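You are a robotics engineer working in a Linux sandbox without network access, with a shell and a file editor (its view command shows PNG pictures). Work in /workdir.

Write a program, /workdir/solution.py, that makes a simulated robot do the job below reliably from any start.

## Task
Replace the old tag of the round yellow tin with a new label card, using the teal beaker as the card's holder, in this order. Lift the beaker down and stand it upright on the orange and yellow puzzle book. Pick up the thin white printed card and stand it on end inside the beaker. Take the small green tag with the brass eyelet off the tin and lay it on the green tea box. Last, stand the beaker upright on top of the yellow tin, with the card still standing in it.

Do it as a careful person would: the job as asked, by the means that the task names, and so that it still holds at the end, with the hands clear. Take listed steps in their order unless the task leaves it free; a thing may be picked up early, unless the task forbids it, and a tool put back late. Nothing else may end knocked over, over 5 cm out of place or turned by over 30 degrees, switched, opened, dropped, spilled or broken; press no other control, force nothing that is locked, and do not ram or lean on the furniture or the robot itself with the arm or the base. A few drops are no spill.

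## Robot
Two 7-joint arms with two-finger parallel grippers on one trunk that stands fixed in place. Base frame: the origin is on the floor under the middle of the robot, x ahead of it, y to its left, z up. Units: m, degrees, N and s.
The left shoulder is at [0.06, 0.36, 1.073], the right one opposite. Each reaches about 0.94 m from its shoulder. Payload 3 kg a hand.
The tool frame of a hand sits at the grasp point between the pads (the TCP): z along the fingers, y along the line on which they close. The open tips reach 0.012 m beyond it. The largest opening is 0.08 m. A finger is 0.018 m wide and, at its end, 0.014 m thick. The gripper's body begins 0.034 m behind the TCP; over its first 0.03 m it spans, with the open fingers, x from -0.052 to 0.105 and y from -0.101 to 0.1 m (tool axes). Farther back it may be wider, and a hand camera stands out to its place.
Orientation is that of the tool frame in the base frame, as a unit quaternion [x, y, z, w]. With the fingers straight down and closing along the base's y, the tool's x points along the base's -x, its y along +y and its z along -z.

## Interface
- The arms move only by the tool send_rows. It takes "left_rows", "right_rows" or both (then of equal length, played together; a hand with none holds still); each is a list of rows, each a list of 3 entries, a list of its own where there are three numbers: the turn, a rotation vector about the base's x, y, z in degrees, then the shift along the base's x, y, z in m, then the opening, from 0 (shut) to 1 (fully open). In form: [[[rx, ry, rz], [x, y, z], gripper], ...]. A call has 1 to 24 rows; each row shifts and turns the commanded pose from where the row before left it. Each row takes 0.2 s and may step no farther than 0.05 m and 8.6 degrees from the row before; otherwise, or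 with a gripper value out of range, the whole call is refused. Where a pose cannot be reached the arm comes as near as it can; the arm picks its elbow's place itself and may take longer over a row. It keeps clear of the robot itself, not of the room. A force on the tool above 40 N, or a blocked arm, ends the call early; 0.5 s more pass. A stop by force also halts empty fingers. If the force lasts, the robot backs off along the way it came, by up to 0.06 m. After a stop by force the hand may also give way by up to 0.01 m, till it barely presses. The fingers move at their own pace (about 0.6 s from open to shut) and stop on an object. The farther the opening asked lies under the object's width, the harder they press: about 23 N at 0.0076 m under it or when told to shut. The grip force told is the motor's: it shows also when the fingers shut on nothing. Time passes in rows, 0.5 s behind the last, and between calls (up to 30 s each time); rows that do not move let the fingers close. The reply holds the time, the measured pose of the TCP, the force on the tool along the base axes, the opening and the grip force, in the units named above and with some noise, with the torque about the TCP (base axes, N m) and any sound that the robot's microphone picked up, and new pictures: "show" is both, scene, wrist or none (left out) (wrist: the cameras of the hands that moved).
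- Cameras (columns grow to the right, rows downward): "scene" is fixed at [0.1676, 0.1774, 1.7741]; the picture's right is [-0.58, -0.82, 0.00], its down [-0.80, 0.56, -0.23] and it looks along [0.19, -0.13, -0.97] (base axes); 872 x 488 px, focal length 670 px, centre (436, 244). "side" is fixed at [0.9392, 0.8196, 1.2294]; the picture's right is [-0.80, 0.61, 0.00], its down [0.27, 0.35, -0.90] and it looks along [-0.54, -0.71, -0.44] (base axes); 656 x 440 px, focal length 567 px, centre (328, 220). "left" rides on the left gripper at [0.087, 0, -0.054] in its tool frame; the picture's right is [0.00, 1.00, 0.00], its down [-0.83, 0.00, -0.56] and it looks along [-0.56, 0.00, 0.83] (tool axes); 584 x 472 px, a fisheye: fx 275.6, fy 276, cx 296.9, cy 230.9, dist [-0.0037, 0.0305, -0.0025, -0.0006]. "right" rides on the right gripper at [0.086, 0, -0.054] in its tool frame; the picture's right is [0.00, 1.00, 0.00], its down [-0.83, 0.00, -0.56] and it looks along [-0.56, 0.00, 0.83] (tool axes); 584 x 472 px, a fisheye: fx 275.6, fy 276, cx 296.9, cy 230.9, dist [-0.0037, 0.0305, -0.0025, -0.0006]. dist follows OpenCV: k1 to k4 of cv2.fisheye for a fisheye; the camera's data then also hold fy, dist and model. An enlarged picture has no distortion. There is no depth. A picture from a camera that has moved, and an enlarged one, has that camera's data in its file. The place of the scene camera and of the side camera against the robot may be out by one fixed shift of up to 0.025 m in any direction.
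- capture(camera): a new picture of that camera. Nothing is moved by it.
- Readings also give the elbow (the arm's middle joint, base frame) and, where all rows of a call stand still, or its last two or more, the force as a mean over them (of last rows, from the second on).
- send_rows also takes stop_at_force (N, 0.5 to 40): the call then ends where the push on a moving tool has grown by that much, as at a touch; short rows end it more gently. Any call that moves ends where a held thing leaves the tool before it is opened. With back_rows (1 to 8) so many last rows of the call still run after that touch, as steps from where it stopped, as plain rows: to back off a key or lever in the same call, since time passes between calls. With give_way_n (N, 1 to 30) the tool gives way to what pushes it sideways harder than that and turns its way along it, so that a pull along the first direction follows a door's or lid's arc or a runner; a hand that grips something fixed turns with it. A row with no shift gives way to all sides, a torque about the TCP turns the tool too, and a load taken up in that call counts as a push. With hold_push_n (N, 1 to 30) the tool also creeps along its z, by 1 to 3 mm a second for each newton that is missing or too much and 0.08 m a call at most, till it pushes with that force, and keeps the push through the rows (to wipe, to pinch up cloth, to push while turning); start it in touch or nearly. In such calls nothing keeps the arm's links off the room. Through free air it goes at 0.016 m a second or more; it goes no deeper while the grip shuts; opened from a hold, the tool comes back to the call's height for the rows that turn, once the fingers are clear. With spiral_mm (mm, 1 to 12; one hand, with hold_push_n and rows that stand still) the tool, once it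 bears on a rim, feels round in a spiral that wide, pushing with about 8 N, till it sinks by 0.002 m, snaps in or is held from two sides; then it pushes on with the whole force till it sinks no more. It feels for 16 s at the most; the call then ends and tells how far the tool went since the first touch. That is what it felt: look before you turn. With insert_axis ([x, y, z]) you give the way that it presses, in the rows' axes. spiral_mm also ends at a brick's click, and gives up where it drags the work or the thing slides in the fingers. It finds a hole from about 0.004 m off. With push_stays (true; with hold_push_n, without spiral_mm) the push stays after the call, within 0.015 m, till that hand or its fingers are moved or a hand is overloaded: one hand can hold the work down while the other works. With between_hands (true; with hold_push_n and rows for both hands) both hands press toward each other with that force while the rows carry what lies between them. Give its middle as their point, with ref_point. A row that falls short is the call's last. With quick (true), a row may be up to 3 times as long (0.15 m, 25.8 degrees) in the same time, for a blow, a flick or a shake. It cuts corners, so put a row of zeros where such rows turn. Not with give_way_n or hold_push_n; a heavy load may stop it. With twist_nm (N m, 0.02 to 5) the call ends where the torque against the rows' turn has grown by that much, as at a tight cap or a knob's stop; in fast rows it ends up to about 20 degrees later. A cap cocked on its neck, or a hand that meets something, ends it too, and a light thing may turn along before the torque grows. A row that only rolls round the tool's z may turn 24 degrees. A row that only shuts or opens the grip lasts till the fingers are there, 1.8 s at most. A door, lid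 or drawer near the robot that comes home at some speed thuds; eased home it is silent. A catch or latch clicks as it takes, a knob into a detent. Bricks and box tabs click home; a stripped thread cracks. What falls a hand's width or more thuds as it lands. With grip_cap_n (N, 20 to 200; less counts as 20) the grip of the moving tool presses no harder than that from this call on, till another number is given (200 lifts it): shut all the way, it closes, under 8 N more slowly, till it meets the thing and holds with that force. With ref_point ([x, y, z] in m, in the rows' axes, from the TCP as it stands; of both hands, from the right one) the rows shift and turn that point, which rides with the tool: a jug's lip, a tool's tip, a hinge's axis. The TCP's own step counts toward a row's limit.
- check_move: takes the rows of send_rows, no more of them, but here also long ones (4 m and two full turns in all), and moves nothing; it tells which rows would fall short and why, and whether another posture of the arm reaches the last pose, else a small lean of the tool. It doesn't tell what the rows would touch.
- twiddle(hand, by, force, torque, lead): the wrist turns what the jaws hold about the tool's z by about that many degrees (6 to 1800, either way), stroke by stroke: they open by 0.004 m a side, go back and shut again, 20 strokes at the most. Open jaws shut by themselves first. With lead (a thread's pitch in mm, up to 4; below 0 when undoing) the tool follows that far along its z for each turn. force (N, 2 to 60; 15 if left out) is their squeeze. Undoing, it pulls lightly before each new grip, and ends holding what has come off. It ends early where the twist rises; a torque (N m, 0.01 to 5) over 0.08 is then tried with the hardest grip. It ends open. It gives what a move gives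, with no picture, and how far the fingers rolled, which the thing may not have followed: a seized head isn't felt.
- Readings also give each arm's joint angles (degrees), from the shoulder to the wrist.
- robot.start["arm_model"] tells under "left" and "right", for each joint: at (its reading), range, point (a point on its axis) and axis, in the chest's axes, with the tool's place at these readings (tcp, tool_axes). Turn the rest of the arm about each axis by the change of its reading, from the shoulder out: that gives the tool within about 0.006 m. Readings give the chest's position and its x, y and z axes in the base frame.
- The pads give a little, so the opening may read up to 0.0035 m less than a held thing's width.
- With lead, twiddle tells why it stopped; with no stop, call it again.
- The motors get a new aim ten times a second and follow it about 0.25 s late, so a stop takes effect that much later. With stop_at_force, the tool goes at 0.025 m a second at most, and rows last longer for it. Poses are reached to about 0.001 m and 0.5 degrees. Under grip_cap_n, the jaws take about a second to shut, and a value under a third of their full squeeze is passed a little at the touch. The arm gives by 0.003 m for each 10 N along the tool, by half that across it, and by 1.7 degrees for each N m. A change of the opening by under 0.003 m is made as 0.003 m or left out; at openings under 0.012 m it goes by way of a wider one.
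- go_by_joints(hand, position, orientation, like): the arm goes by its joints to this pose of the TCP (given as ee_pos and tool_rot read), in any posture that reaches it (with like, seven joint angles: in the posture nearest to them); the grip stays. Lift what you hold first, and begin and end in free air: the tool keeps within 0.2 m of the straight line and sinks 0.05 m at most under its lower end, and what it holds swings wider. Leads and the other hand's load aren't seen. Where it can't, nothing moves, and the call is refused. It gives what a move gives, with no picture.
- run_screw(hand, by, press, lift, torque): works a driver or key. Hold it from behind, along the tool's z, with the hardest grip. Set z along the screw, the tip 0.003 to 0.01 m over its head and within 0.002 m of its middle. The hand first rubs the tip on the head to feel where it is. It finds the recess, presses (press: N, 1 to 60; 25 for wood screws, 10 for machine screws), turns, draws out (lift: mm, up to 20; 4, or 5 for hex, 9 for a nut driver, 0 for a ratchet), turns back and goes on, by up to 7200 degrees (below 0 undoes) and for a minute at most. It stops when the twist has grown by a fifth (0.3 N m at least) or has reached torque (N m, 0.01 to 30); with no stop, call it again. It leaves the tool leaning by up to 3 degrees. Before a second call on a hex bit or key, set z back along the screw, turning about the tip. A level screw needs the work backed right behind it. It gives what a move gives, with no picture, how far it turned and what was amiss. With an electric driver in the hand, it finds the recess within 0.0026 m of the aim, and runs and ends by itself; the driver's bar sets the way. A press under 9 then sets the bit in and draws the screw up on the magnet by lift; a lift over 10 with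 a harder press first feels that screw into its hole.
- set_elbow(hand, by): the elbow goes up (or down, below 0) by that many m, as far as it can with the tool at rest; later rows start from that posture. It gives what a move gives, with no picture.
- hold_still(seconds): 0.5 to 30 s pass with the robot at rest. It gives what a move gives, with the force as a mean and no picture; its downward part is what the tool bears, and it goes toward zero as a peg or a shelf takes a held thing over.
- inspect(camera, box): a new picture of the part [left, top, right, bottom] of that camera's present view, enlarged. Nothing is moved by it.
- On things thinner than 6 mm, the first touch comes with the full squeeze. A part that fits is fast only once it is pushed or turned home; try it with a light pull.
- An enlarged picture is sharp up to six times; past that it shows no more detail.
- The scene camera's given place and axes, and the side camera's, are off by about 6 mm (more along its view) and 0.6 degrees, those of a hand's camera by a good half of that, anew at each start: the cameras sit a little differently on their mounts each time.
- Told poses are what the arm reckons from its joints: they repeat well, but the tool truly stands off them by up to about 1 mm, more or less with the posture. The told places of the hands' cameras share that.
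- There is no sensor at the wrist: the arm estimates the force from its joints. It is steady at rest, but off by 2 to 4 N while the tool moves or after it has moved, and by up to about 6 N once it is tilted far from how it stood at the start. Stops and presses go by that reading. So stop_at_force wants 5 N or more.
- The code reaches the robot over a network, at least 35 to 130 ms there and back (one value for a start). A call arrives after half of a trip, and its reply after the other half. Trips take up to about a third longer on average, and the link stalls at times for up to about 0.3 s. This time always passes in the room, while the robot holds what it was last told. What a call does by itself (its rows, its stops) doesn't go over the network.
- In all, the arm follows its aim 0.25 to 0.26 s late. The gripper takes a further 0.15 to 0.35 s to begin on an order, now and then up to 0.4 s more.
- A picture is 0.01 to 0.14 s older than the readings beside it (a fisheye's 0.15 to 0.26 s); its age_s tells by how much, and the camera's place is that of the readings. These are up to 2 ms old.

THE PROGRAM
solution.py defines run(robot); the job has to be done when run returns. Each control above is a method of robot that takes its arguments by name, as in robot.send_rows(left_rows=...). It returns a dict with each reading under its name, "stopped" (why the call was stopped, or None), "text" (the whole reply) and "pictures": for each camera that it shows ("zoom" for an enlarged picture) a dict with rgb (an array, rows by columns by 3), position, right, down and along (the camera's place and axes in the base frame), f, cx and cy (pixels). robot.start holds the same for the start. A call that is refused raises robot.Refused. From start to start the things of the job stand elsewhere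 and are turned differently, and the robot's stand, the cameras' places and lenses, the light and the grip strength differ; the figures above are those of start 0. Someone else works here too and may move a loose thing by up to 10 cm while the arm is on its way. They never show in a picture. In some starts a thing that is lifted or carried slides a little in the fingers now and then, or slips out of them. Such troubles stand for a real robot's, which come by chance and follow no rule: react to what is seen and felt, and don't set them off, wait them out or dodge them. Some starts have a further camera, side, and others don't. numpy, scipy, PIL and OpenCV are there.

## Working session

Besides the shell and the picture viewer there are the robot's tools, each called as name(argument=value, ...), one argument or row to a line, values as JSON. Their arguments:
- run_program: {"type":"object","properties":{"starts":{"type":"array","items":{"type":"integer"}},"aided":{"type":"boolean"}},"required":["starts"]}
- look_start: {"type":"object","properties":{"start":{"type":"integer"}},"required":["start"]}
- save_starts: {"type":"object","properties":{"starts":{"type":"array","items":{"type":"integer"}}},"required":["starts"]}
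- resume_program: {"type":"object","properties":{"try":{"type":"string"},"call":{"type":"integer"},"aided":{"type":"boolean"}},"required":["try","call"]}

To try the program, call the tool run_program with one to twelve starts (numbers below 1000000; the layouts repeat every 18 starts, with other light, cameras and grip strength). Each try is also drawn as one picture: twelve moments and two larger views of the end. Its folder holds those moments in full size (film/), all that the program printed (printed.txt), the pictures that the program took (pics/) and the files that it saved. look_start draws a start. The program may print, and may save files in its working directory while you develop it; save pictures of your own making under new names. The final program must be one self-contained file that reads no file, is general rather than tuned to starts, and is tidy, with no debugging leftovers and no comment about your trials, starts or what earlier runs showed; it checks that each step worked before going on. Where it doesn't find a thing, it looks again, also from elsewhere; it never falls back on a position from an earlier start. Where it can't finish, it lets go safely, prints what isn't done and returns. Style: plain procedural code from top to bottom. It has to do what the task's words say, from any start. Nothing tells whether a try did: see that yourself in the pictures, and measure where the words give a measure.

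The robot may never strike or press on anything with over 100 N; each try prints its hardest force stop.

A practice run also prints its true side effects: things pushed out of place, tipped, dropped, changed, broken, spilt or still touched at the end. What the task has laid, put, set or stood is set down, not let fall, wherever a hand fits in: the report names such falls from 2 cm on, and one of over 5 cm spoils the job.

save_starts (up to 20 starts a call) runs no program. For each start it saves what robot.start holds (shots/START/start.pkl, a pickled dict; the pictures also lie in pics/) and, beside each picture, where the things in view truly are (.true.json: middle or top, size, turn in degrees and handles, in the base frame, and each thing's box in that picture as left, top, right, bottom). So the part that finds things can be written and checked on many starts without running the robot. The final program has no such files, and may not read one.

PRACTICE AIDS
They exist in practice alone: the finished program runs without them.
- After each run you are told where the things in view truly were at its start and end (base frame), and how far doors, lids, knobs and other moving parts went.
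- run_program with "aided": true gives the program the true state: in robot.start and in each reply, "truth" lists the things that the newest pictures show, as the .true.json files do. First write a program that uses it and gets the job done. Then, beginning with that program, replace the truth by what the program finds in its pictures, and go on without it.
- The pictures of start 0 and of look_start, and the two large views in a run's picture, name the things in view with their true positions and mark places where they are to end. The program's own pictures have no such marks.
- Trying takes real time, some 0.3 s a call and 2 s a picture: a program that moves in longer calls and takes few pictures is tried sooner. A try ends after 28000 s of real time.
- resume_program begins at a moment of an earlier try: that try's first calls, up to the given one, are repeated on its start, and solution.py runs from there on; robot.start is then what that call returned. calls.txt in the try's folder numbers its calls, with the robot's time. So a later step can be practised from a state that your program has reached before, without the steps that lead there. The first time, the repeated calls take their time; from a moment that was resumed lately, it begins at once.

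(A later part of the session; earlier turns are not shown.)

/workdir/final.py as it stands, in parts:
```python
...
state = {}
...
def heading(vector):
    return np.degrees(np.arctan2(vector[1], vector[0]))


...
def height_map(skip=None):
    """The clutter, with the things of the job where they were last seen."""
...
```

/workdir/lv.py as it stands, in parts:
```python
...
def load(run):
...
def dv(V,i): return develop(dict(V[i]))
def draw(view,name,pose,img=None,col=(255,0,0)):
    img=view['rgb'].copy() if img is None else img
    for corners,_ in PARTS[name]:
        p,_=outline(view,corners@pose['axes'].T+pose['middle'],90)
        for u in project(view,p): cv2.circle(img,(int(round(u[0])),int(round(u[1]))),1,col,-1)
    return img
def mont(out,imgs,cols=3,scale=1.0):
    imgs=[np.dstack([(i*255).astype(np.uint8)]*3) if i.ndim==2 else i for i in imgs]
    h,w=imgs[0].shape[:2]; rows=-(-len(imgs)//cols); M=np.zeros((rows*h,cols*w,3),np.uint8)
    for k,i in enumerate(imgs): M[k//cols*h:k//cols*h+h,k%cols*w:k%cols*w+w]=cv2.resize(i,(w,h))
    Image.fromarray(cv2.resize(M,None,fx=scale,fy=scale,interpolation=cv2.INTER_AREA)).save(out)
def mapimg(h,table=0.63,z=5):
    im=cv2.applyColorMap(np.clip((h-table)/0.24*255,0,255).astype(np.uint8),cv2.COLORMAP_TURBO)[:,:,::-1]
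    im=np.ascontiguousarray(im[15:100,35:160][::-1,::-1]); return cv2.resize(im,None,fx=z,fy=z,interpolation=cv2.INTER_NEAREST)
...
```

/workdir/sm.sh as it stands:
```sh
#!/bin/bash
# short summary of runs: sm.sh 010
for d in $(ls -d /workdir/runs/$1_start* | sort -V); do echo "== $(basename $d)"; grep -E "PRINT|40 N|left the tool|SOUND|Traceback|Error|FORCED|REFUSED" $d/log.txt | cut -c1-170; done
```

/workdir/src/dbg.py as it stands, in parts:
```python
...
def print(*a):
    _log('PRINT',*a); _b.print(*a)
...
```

run_program(
  starts=[0,1,2,4,6,8],
  aided=true,
)

```text
start 0: the program ran to its end; ended at 288 s after 138 calls; force stops 0; side effects: none; picture: runs/016_start0/film.png
truly, at the start (base frame, m): picnic beaker middle [0.48, 0.445, 0.755], turned -90.0 degrees; puzzle book middle [0.373, -0.224, 0.634], turned -82.0 degrees; code card middle [0.53, 0.225, 0.76], turned -90.0 degrees; tarp tab with an open eyelet middle [0.745, 0.251, 0.687], turned -90.0 degrees; tea box middle [0.48, 0.445, 0.667], turned -90.0 degrees; mint tin middle [0.745, 0.251, 0.655], turned -90.0 degrees; fan rotor middle [0.821, -0.219, 0.996], turned to 0.0 degrees (shut 0.0, open 360.0); cordless fan middle [0.822, -0.214, 0.867], turned -98.0 degrees; speaker key middle [0.762, 0.034, 0.716], slid to -0.0 (shut 0.0, open 0.003)
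truly, at the end (base frame, m): picnic beaker middle [0.746, 0.249, 0.73], turned -110.0 degrees; puzzle book middle [0.373, -0.224, 0.634], turned -82.0 degrees; code card middle [0.747, 0.249, 0.747], turned -33.0 degrees; tarp tab with an open eyelet middle [0.481, 0.445, 0.712], turned -90.0 degrees; tea box middle [0.48, 0.445, 0.667], turned -90.0 degrees; mint tin middle [0.745, 0.251, 0.655], turned -90.0 degrees
truly, parts that move: fan rotor turns from 0 (shut) to 360 (open) degrees: 0 at the start, 0 to 0 on the way, 0 at the end; speaker key slides from 0 (shut) to 3 (open) mm: -0 at the start, -0 to -0 on the way, -0 at the end; fan speed key slides from 0 (shut) to 3 (open) mm: -0 at the start, -0 to -0 on the way, -0 at the end
Trouble: the beaker slipped out of the fingers

start 1: the program ran to its end; ended at 439 s after 168 calls; force stops 0; side effects: beaker tipped; beaker was dropped, not set down; picture: runs/016_start1/film.png
truly, at the start (base frame, m): picnic beaker middle [0.48, 0.345, 0.755], turned -90.0 degrees; puzzle book middle [0.373, -0.324, 0.634], turned -82.0 degrees; code card middle [0.53, 0.125, 0.76], turned -90.0 degrees; tarp tab with an open eyelet middle [0.745, 0.151, 0.687], turned -90.0 degrees; tea box middle [0.48, 0.345, 0.667], turned -90.0 degrees; mint tin middle [0.745, 0.151, 0.655], turned -90.0 degrees; speaker key middle [0.762, -0.065, 0.716], slid to -0.0 (shut 0.0, open 0.003); fan rotor middle [0.821, -0.319, 0.996], turned to 0.0 degrees (shut 0.0, open 360.0); candles box middle [0.53, 0.125, 0.695], turned -90.0 degrees; cordless fan middle [0.822, -0.313, 0.867], turned -98.0 degrees; portable speaker middle [0.762, -0.065, 0.672], turned -98.0 degrees; snack packet middle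 [0.456, -0.155, 0.64], turned -65.0 degrees; low bamboo table middle [0.58, 0.045, 0.316], turned -90.0 degrees; fan speed key middle [0.764, -0.26, 0.667], slid to -0.0 (shut 0.0, open 0.003)
truly, at the end (base frame, m): picnic beaker middle [0.532, -0.219, 0.662], turned -106.0 degrees; puzzle book middle [0.373, -0.324, 0.634], turned -82.0 degrees; code card middle [0.539, -0.221, 0.659], turned -13.0 degrees; tarp tab with an open eyelet middle [0.48, 0.347, 0.712], turned -90.0 degrees; tea box middle [0.48, 0.345, 0.667], turned -90.0 degrees; mint tin middle [0.745, 0.151, 0.655], turned -90.0 degrees
truly, parts that move: speaker key slides from 0 (shut) to 3 (open) mm: -0 at the start, -0 to -0 on the way, -0 at the end; fan rotor turns from 0 (shut) to 360 (open) degrees: 0 at the start, 0 to 0 on the way, 0 at the end; fan speed key slides from 0 (shut) to 3 (open) mm: -0 at the start, -0 to -0 on the way, -0 at the end
Trouble: the beaker slipped out of the fingers
Trouble: no hand can get at the beaker
Trouble: no hand can get at the beaker
Trouble: no hand can get at the beaker
Trouble: no hand can get at the beaker
Trouble: no hand can get at the beaker
Trouble: no hand can get at the beaker
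Trouble: no hand can get at the beaker
Trouble: no hand can get at the beaker
Not done: stand the beaker on the tin

start 2: the program ran to its end; ended at 94 s after 49 calls; force stops 0; side effects: beaker was dropped, not set down; picture: runs/016_start2/film.png
truly, at the start (base frame, m): picnic beaker middle [0.48, 0.345, 0.755], turned -90.0 degrees; puzzle book middle [0.373, -0.324, 0.634], turned -82.0 degrees; code card middle [0.53, 0.125, 0.76], turned -90.0 degrees; tarp tab with an open eyelet middle [0.745, 0.151, 0.687], turned -90.0 degrees; tea box middle [0.48, 0.345, 0.667], turned -90.0 degrees; mint tin middle [0.745, 0.151, 0.655], turned -90.0 degrees; fan rotor middle [0.821, -0.319, 0.996], turned to 0.0 degrees (shut 0.0, open 360.0); cordless fan middle [0.822, -0.314, 0.867], turned -98.0 degrees; speaker key middle [0.762, -0.066, 0.716], slid to -0.0 (shut 0.0, open 0.003); candles box middle [0.53, 0.125, 0.695], turned -90.0 degrees
truly, at the end (base frame, m): picnic beaker middle [0.382, -0.244, 0.688], turned -148.0 degrees; puzzle book middle [0.373, -0.324, 0.634], turned -82.0 degrees; code card middle [0.53, 0.125, 0.76], turned -90.0 degrees; tarp tab with an open eyelet middle [0.745, 0.151, 0.687], turned -90.0 degrees; tea box middle [0.48, 0.345, 0.667], turned -90.0 degrees; mint tin middle [0.745, 0.151, 0.655], turned -90.0 degrees; snack packet middle [0.456, -0.154, 0.64], turned -65.0 degrees; leather handbag middle [0.612, -0.343, 0.717], turned -140.0 degrees; card box middle [0.294, 0.043, 0.662], turned -115.0 degrees; fan speed key middle [0.763, -0.26, 0.667], slid to -0.0 (shut 0.0, open 0.003)
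truly, parts that move: fan rotor turns from 0 (shut) to 360 (open) degrees: 0 at the start, 0 to 0 on the way, 0 at the end; speaker key slides from 0 (shut) to 3 (open) mm: -0 at the start, -0 to -0 on the way, -0 at the end; fan speed key slides from 0 (shut) to 3 (open) mm: -0 at the start, -0 to -0 on the way, -0 at the end
Trouble: the beaker slipped out of the fingers
Trouble: the left hand cannot reach [ 0.378 -0.274  0.919]
Trouble: the left hand cannot reach [ 0.378 -0.275  0.934]
Trouble: the left hand cannot reach [ 0.378 -0.275  0.934]
Trouble: the left hand cannot reach [ 0.378 -0.275  0.934]
Trouble: the left hand cannot reach [ 0.378 -0.275  0.934]
Trouble: the left hand cannot reach [ 0.378 -0.275  0.934]
Trouble: the left hand cannot reach [ 0.378 -0.275  0.934]
Trouble: the left hand cannot reach [ 0.378 -0.275  0.934]
Not done: stand the beaker on the puzzle book
Not done: stand the card in the beaker
Not done: lay the tag on the tea box
Not done: stand the beaker on the tin

start 4: the program ran to its end; ended at 589 s after 251 calls; force stops 0; side effects: beaker is still touched; picture: runs/016_start4/film.png
truly, at the start (base frame, m): picnic beaker middle [0.48, 0.345, 0.755], turned -90.0 degrees; puzzle book middle [0.373, -0.324, 0.634], turned -82.0 degrees; code card middle [0.53, 0.125, 0.76], turned -90.0 degrees; tarp tab with an open eyelet middle [0.745, 0.151, 0.687], turned -90.0 degrees; tea box middle [0.48, 0.345, 0.667], turned -90.0 degrees; mint tin middle [0.745, 0.151, 0.655], turned -90.0 degrees; candles box middle [0.53, 0.125, 0.695], turned -90.0 degrees; fan rotor middle [0.821, -0.319, 0.996], turned to 0.0 degrees (shut 0.0, open 360.0)
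truly, at the end (base frame, m): picnic beaker middle [0.372, -0.327, 0.738], turned 64.0 degrees; puzzle book middle [0.373, -0.324, 0.634], turned -82.0 degrees; code card middle [0.53, 0.125, 0.76], turned -90.0 degrees; tarp tab with an open eyelet middle [0.745, 0.151, 0.687], turned -90.0 degrees; tea box middle [0.48, 0.345, 0.667], turned -90.0 degrees; mint tin middle [0.745, 0.151, 0.655], turned -90.0 degrees; snack packet middle [0.456, -0.155, 0.64], turned -65.0 degrees; leather handbag middle [0.612, -0.342, 0.717], turned -140.0 degrees; card box middle [0.294, 0.043, 0.662], turned -115.0 degrees; fan speed key middle [0.764, -0.26, 0.667], slid to -0.0 (shut 0.0, open 0.003)
truly, parts that move: fan rotor turns from 0 (shut) to 360 (open) degrees: 0 at the start, 0 to 0 on the way, 0 at the end; speaker key slides from 0 (shut) to 3 (open) mm: -0 at the start, -0 to -0 on the way, -0 at the end; fan speed key slides from 0 (shut) to 3 (open) mm: -0 at the start, -0 to -0 on the way, -0 at the end
Trouble: the beaker slipped out of the fingers
Trouble: the book is not where it was
Trouble: the book is not where it was
Trouble: the book is not where it was
Trouble: the book is not where it was
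Trouble: the book is not where it was
Trouble: the book is not where it was
Trouble: the book is not where it was
Trouble: the book is not where it was
Not done: stand the beaker on the puzzle book
Not done: stand the card in the beaker
Not done: lay the tag on the tea box
Not done: stand the beaker on the tin

start 6: the program ran to its end; ended at 295 s after 138 calls; force stops 0; side effects: none; picture: runs/016_start6/film.png
truly, at the start (base frame, m): picnic beaker middle [0.48, 0.395, 0.755], turned -90.0 degrees; puzzle book middle [0.373, -0.274, 0.634], turned -82.0 degrees; code card middle [0.53, 0.175, 0.76], turned -90.0 degrees; tarp tab with an open eyelet middle [0.745, 0.201, 0.687], turned -90.0 degrees; tea box middle [0.48, 0.395, 0.667], turned -90.0 degrees; mint tin middle [0.745, 0.201, 0.655], turned -90.0 degrees; fan rotor middle [0.821, -0.269, 0.996], turned to 0.0 degrees (shut 0.0, open 360.0); speaker key middle [0.762, -0.015, 0.716], slid to -0.0 (shut 0.0, open 0.003); cordless fan middle [0.822, -0.263, 0.867], turned -98.0 degrees; candles box middle [0.53, 0.175, 0.695], turned -90.0 degrees; portable speaker middle [0.762, -0.015, 0.672], turned -98.0 degrees
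truly, at the end (base frame, m): picnic beaker middle [0.746, 0.2, 0.73], turned -108.0 degrees; puzzle book middle [0.373, -0.274, 0.634], turned -82.0 degrees; code card middle [0.747, 0.202, 0.735], turned 74.0 degrees; tarp tab with an open eyelet middle [0.482, 0.394, 0.712], turned -90.0 degrees; tea box middle [0.481, 0.395, 0.667], turned -90.0 degrees; mint tin middle [0.745, 0.201, 0.655], turned -90.0 degrees
truly, parts that move: fan rotor turns from 0 (shut) to 360 (open) degrees: 0 at the start, 0 to 0 on the way, 0 at the end; speaker key slides from 0 (shut) to 3 (open) mm: -0 at the start, -0 to -0 on the way, -0 at the end; fan speed key slides from 0 (shut) to 3 (open) mm: -0 at the start, -0 to -0 on the way, -0 at the end
Trouble: the tag slipped out of the fingers

start 8: the program ran to its end; ended at 319 s after 145 calls; force stops 0; side effects: none; picture: runs/016_start8/film.png
truly, at the start (base frame, m): picnic beaker middle [0.53, 0.295, 0.755], turned -90.0 degrees; puzzle book middle [0.423, -0.374, 0.634], turned -82.0 degrees; code card middle [0.58, 0.075, 0.76], turned -90.0 degrees; tarp tab with an open eyelet middle [0.795, 0.101, 0.687], turned -90.0 degrees; tea box middle [0.53, 0.295, 0.667], turned -90.0 degrees; mint tin middle [0.795, 0.101, 0.655], turned -90.0 degrees; fan rotor middle [0.871, -0.369, 0.996], turned to 0.0 degrees (shut 0.0, open 360.0); cordless fan middle [0.872, -0.363, 0.867], turned -98.0 degrees; speaker key middle [0.812, -0.115, 0.716], slid to -0.0 (shut 0.0, open 0.003); snack packet middle [0.506, -0.205, 0.64], turned -65.0 degrees; candles box middle [0.58, 0.075, 0.695], turned -90.0 degrees; leather handbag middle [0.662, -0.392, 0.717], turned -140.0 degrees; portable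 speaker middle [0.812, -0.115, 0.672], turned -98.0 degrees
truly, at the end (base frame, m): picnic beaker middle [0.796, 0.101, 0.73], turned -102.0 degrees; puzzle book middle [0.423, -0.374, 0.634], turned -82.0 degrees; code card middle [0.796, 0.101, 0.74], turned -18.0 degrees; tarp tab with an open eyelet middle [0.532, 0.301, 0.712], turned -90.0 degrees; tea box middle [0.53, 0.295, 0.667], turned -90.0 degrees; mint tin middle [0.795, 0.101, 0.655], turned -90.0 degrees
truly, parts that move: fan rotor turns from 0 (shut) to 360 (open) degrees: 0 at the start, 0 to 0 on the way, 0 at the end; speaker key slides from 0 (shut) to 3 (open) mm: -0 at the start, -0 to -0 on the way, -0 at the end; fan speed key slides from 0 (shut) to 3 (open) mm: -0 at the start, -0 to -0 on the way, -0 at the end
Trouble: the right hand cannot reach [0.464 0.051 0.819]
```

```bash
cd /workdir && ./sm.sh 016 | grep -v "Not done" | uniq -f2 | cut -c1-200; echo; grep -B9 -A8 "PRINT" runs/016_start8/log.txt | cut -c1-230
```

```text
== 016_start0
[ 201.1] FORCED drop {'what': ('beaker', 2, 0), 'share': 0.17025359523081587, 'way': 238.46525057258995} at [ 0.494 -0.128  0.751]
[ 201.1] PRINT Trouble: the beaker slipped out of the fingers
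== 016_start1
[ 209.3] FORCED drop {'what': ('beaker', 2, 45), 'share': 0.17150001181244204, 'way': 60.01836376091817} at [ 0.492 -0.227  0.79 ]
[ 209.3] PRINT Trouble: the beaker slipped out of the fingers
[ 233.4] PRINT Trouble: no hand can get at the beaker
== 016_start2
[  71.0] SOUND heard: thud
[  72.9] FORCED drop {'what': ('beaker', 1, 45), 'share': 0.8603360776492506, 'way': 329.04495191280694} at [ 0.378 -0.274  0.839]
[  72.9] PRINT Trouble: the beaker slipped out of the fingers
[  75.5] PRINT Trouble: the left hand cannot reach [ 0.378 -0.274  0.919]
[  78.0] PRINT Trouble: the left hand cannot reach [ 0.378 -0.275  0.934]
== 016_start4
[  66.9] SOUND heard: thud
[  68.6] FORCED drop {'what': ('beaker', 1, 45), 'share': 0.23933485118329356, 'way': 59.973981640060366} at [0.448 0.146 0.829]
[  68.6] PRINT Trouble: the beaker slipped out of the fingers
[ 124.5] PRINT Trouble: the book is not where it was
== 016_start6
[ 170.0] FORCED drop {'what': ('tag', 1, 0), 'share': 0.4708129965075082, 'way': 345.72556336580755} at [0.636 0.38  0.675]
[ 170.0] PRINT Trouble: the tag slipped out of the fingers
== 016_start8
[  73.8] PRINT Trouble: the right hand cannot reach [0.464 0.051 0.819]

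[  61.1] VIEW 8 right
[  61.1] search beaker . . .  -> [0.532  0.2974 0.7551] yaw -1.3 lean 0.0 s 0.75  TRUE err [2.  2.4 0.1] 0.0s
[  61.1] locate beaker . None  -> True [0.53   0.2947 0.756 ] yaw -1.5 lean 0.0 s 0.70 TRUE err [ 0.  -0.3  1. ] 0.1s
[  62.0] move right [0.53   0.2947 0.834 ] z[ 0.2   0.28 -0.94]y[-0.81  0.58  0.  ]  -> False at [0.5299 0.2953 0.8342] q [-98, -65, 140, 72, 52, 40, -25] F [-0.3, 0.5, 0.4] o 0.08 1.6s
[  64.7] move right [0.53   0.2947 0.789 ] z[ 0.2   0.28 -0.94]y[-0.81  0.58  0.  ] {'step': 0.005, 'feel': 8} -> False at [0.5296 0.2938 0.7892] q [-100, -69, 142, 69, 54, 37, -25] F [-1.5, -0.3, 1.8] o 0.08 4.5s
[  66.3] set_grip right 0  -> 0.0688  4.3s
[  66.3] take_hold right beaker  -> None  0.0s
[  67.2] move right [0.5296 0.2935 0.8115]  -> False at [0.5298 0.2928 0.8107] q [-99, -67, 141, 71, 54, 38, -26] F [-0.9, -0.5, -0.8] o 0.0688 3.0s
[  71.0] move right [0.4642 0.0505 0.8185]  -> False at [0.4641 0.0512 0.8188] q [-82, -41, 135, 125, 76, 17, -40] F [-0.2, -0.4, 0.2] o 0.0688 2.8s
[  73.8] PRINT Trouble: the right hand cannot reach [0.464 0.051 0.819]
[  74.6] move right [0.4647 0.0508 0.8357]  -> False at [0.4644 0.0505 0.836 ] q [-47, -91, 112, 126, 161, 22, -75] F [-0.1, -0.3, -0.1] o 0.0688 2.4s
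[  77.3] travel right [0.5296 0.2935 0.8191] z[ 0.2   0.28 -0.94]y[-0.81  0.58  0.  ]  -> None at [0.5293 0.2938 0.82  ] q [-90, -76, 122, 70, 75, 48, -30] F [-1.4, -1.0, 0.8] o 0.0688 9.7s
[  78.1] move right [0.5296 0.2935 0.8181] z[ 0.2   0.28 -0.94]y[-0.81  0.58  0.  ]  -> False at [0.5298 0.2933 0.8174] q [-90, -76, 122, 70, 75, 48, -31] F [0.1, 0.0, 0.9] o 0.0688 2.3s
[  78.1] STOP call 29 stopped in row 18 (right hand): touch 
[  82.4] move right [0.5296 0.2935 0.7791] z[ 0.2   0.28 -0.94]y[-0.81  0.58  0.  ] {'step': 0.002, 'feel': 6} -> True at [0.5297 0.2936 0.7889] q [-91, -79, 124, 68, 76, 46, -31] F [-1.5, 0.0, 1.7] o 0.0688 12.3s
[  82.4] set_down right [0.5296 0.2935 0.7891] z[ 0.2   0.28 -0.94]y[-0.81  0.58  0.  ]  -> True  14.6s
[  83.6] set_grip right 0.08  -> 0.0797  3.0s
[  83.6] let_go 0.08  -> None  3.0s
```

```bash
cd /workdir && grep -A48 "FORCED" runs/016_start4/log.txt | grep -v -E "VIEW|search" | cut -c1-240
```

```text
[  68.6] FORCED drop {'what': ('beaker', 1, 45), 'share': 0.23933485118329356, 'way': 59.973981640060366} at [0.448 0.146 0.829]
[  68.6] PRINT Trouble: the beaker slipped out of the fingers
[  69.3] set_grip left 0.08  -> 0.079  4.5s
[  70.5] move left [0.4477 0.1463 0.9089]  -> False at [0.4476 0.1464 0.9093] q [78, 15, -48, 129, 7, 67, 6] F [1.9, -0.8, 1.1] o 0.079 4.0s
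[  75.5] park left right  -> None at [0.3498 0.5001 1.1503] q [-21, -44, -4, 146, -2, 78, -23] F [-1.0, -1.4, -0.1] o 0.079 15.3s
[  92.1] park left right  -> None at [0.3499 0.4999 1.1499] q [-21, -44, -3, 146, -2, 78, -23] F [-0.6, -1.5, -0.5] o 0.079 10.1s
[  92.1] survey 1  -> None table 0.6309 book [ 0.3715 -0.3249  0.6354] yaw -82.1 lean 0.0 s 0.92 | tin [0.7423 0.1494 0.6559] yaw -0.5 lean 0.0 s 0.62 | tea box [0.4794 0.3444 0.6684] yaw 89.9 lean 0.0 s 0.79 | beaker [0.3813 0.0615 0.662 ]
[  92.1] first_reachable . beaker  -> plan left cost 2.14 (0, -35, 14) 0   37.3s
[  92.1] park right  -> None at [ 0.2495 -0.6207  1.1499] q [-49, -44, -4, 146, -2, 78, -51] F [1.7, 0.8, 3.1] o 0.0799 0.0s
[ 105.6] set_grip left 0.08  -> 0.079  3.0s
[ 110.6] travel left [ 0.4333 -0.0583  0.7892] z[-0.19  0.57 -0.8 ]y[0.77 0.59 0.24]  -> None at [ 0.4328 -0.0591  0.789 ] q [26, 53, 33, 89, -35, 86, 24] F [1.7, -2.6, 0.2] o 0.079 15.6s
[ 111.7] locate beaker . None  -> True [0.3825 0.0618 0.6641] yaw -53.3 lean 86.5 s 1.00 TRUE err [ 0.5 -0.2  2.1] 0.1s
[ 113.0] move left [0.4146 0.0024 0.7077] z[-0.19  0.57 -0.8 ]y[0.77 0.59 0.24]  -> False at [0.4157 0.0023 0.7081] q [22, 55, 30, 101, -40, 74, 27] F [-0.4, -0.8, -0.4] o 0.079 4.5s
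[ 114.2] locate beaker . None  -> True [0.3825 0.0619 0.6637] yaw -52.7 lean 86.5 s 1.00 TRUE err [ 0.5 -0.1  1.7] 0.2s
[ 115.1] move left [0.4152 0.0028 0.7073] z[-0.2   0.57 -0.8 ]y[0.76 0.6  0.24]  -> False at [0.4154 0.0036 0.707 ] q [22, 55, 30, 100, -39, 74, 28] F [-0.3, -1.7, 0.8] o 0.079 2.9s
[ 117.5] move left [0.4063 0.0286 0.6715] z[-0.2   0.57 -0.8 ]y[0.76 0.6  0.24] {'step': 0.005, 'feel': 8} -> False at [0.4064 0.0282 0.6717] q [21, 57, 28, 104, -42, 69, 28] F [0.8, -0.6, 1.0] o 0.079 8.0s
[ 119.1] set_grip left 0  -> 0.0677  5.4s
[ 119.1] take_hold left beaker  -> None  0.0s
[ 119.9] move left [0.4065 0.0283 0.7048]  -> False at [0.4065 0.0282 0.7047] q [20, 52, 30, 106, -40, 71, 28] F [0.4, -0.7, 0.8] o 0.0677 2.5s
[ 123.4] travel left [ 0.3692 -0.3199  0.7811] z[ 0.32 -0.71 -0.63]y[ 0.91  0.41 -0.  ]  -> None at [ 0.3687 -0.3203  0.7816] q [26, 66, 43, 87, -144, 19, 105] F [-2.2, 2.1, -0.8] o 0.0674 13.5s
[ 124.5] PRINT Trouble: the book is not where it was
[ 128.3] travel left [0.4065 0.0283 0.7016] z[-0.21  0.57 -0.79]y[0.76 0.6  0.23]  -> None at [0.4061 0.0282 0.7047] q [14, 55, 36, 106, -45, 74, 31] F [0.8, -1.1, -0.1] o 0.0674 10.8s
[ 129.0] move left [0.4065 0.0283 0.7006] z[-0.21  0.57 -0.79]y[0.76 0.6  0.23]  -> False at [0.4063 0.0288 0.7   ] q [14, 56, 36, 106, -45, 73, 31] F [0.8, -1.5, 0.2] o 0.0674 2.1s
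[ 129.0] STOP call 52 stopped in row 17 (left hand): touch l
[ 133.0] move left [0.4065 0.0283 0.6616] z[-0.21  0.57 -0.79]y[0.76 0.6  0.23] {'step': 0.002, 'feel': 6} -> True at [0.4068 0.0284 0.672 ] q [16, 60, 33, 103, -46, 73, 31] F [-0.6, -0.1, 0.9] o 0.0674 10.2s
[ 133.0] set_down left [0.4065 0.0283 0.6716] z[-0.21  0.57 -0.79]y[0.76 0.6  0.23]  -> True  12.3s
[ 134.1] set_grip left 0.08  -> 0.0799  5.2s
[ 134.1] let_go 0.08  -> None  5.2s
[ 134.9] set_grip left 0.08  -> 0.0799  1.7s
[ 136.0] move left [0.4068 0.0284 0.752 ]  -> False at [0.4064 0.0287 0.7518] q [13, 49, 38, 109, -41, 76, 28] F [0.4, -2.4, 0.4] o 0.0799 3.5s
```

```bash
cd /workdir && cat t24.py; cat > t30.py <<'E'
from lv import *
exec(open('/workdir/src/p3_steps.py').read())
V=load('016_start1')
S=[i for i,v in enumerate(V) if 'survey' in v]; s=V[S[1]]['survey']; state.update(s); state['done']={'book','card','tag'}
print({n:(np.round(p['middle'],3),round(heading(p['axes'][:,2])),round(p['score'],2)) for n,p in s['places'].items()})
a=[draw(dv(V,i),'beaker',s['places']['beaker']) for i in (S[1]-5,S[1]-3)]
m=mapimg(height_map())
mont('v/a.png',a+[m],3,0.9)
E
python t30.py
```

```text
exec(open('/workdir/lv.py').read()); exec(open('/workdir/src/p3_steps.py').read())
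def resurvey(V,idx):
    global survey_views
    survey_views=lambda r:[dict(V[i]) for i in idx]
    survey(0)
def at(hand,p,ax,o): state['readings'].update({hand+'_ee_pos':p,hand+'_tool_rot':Rotation.from_matrix(ax).as_quat(),hand+'_opening':o})
def init(): state.update(readings={},held=None,done=set(),fallen=set(),stand=None,grip={'left':1,'right':1})
def show(hand,goal,axes,im,col,foot):
    ways=[route(hand,goal,axes,b) for b in np.linspace(-.24,.24,13)]; k=int(np.argmin([w[0] for w in ways])); sp=ways[k][1]
    for p in sp: cv2.circle(im,mappx(p),2,col,-1)
    print('  bow',k-6,np.round((sp[::3,2]-foot-.63)*100).astype(int),'straight',np.round((ways[6][1][::3,2]-foot-.63)*100).astype(int))
if __name__=='__main__':
  ims=[]
  for run in ['010_start3','009_start8']:
    V=load(run); init(); resurvey(V,range(6)); im=mapimg(height_map()); h='left'; print(run)
    b=place_of('beaker'); g,ax,_=beaker_grasp(b,h,0,20,0); at(h,g,ax,.069); take_hold(h,'beaker')
    p,a=pose_to_stand_beaker(state['held'],top_of('book'),0); show(h,p+.05*UP,a,im,(255,255,255),.083)
    state['places'].pop('card'); state['places'].pop('tag'); at(h,p,a,.069); p,a=pose_to_stand_beaker(state['held'],top_of('tin'),0); show(h,p+.05*UP,a,im,(255,0,255),.083)
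    ims.append(im)
  V=load('010_start3'); init(); resurvey(V,range(6)); resurvey(V,range(22,28)); print({n:(np.round(p['middle'],3),round(float(p['score']),2)) for n,p in state['places'].items()})
  ims.append(mapimg(height_map()))
  first_reachable=lambda o,w:[print(round(x['cost'],1),x['hand'],x['grip'],x['swing']) for x in sorted(o,key=lambda x:x['cost'])[:40:5]]
  plan_beaker_move('tin')
  mont('v/a.png',ims,3,0.8)
{'book': (array([ 0.372, -0.324,  0.634]), -78, np.float32(0.89)), 'tin': (array([0.743, 0.152, 0.654]), 179, np.float32(0.98)), 'tea box': (array([0.479, 0.346, 0.667]), 0, np.float32(0.74)), 'beaker': (array([ 0.532, -0.218,  0.66 ]), -11, np.float32(0.94)), 'tag': (array([0.478, 0.348, 0.706]), 85, np.float32(0.86))}
```

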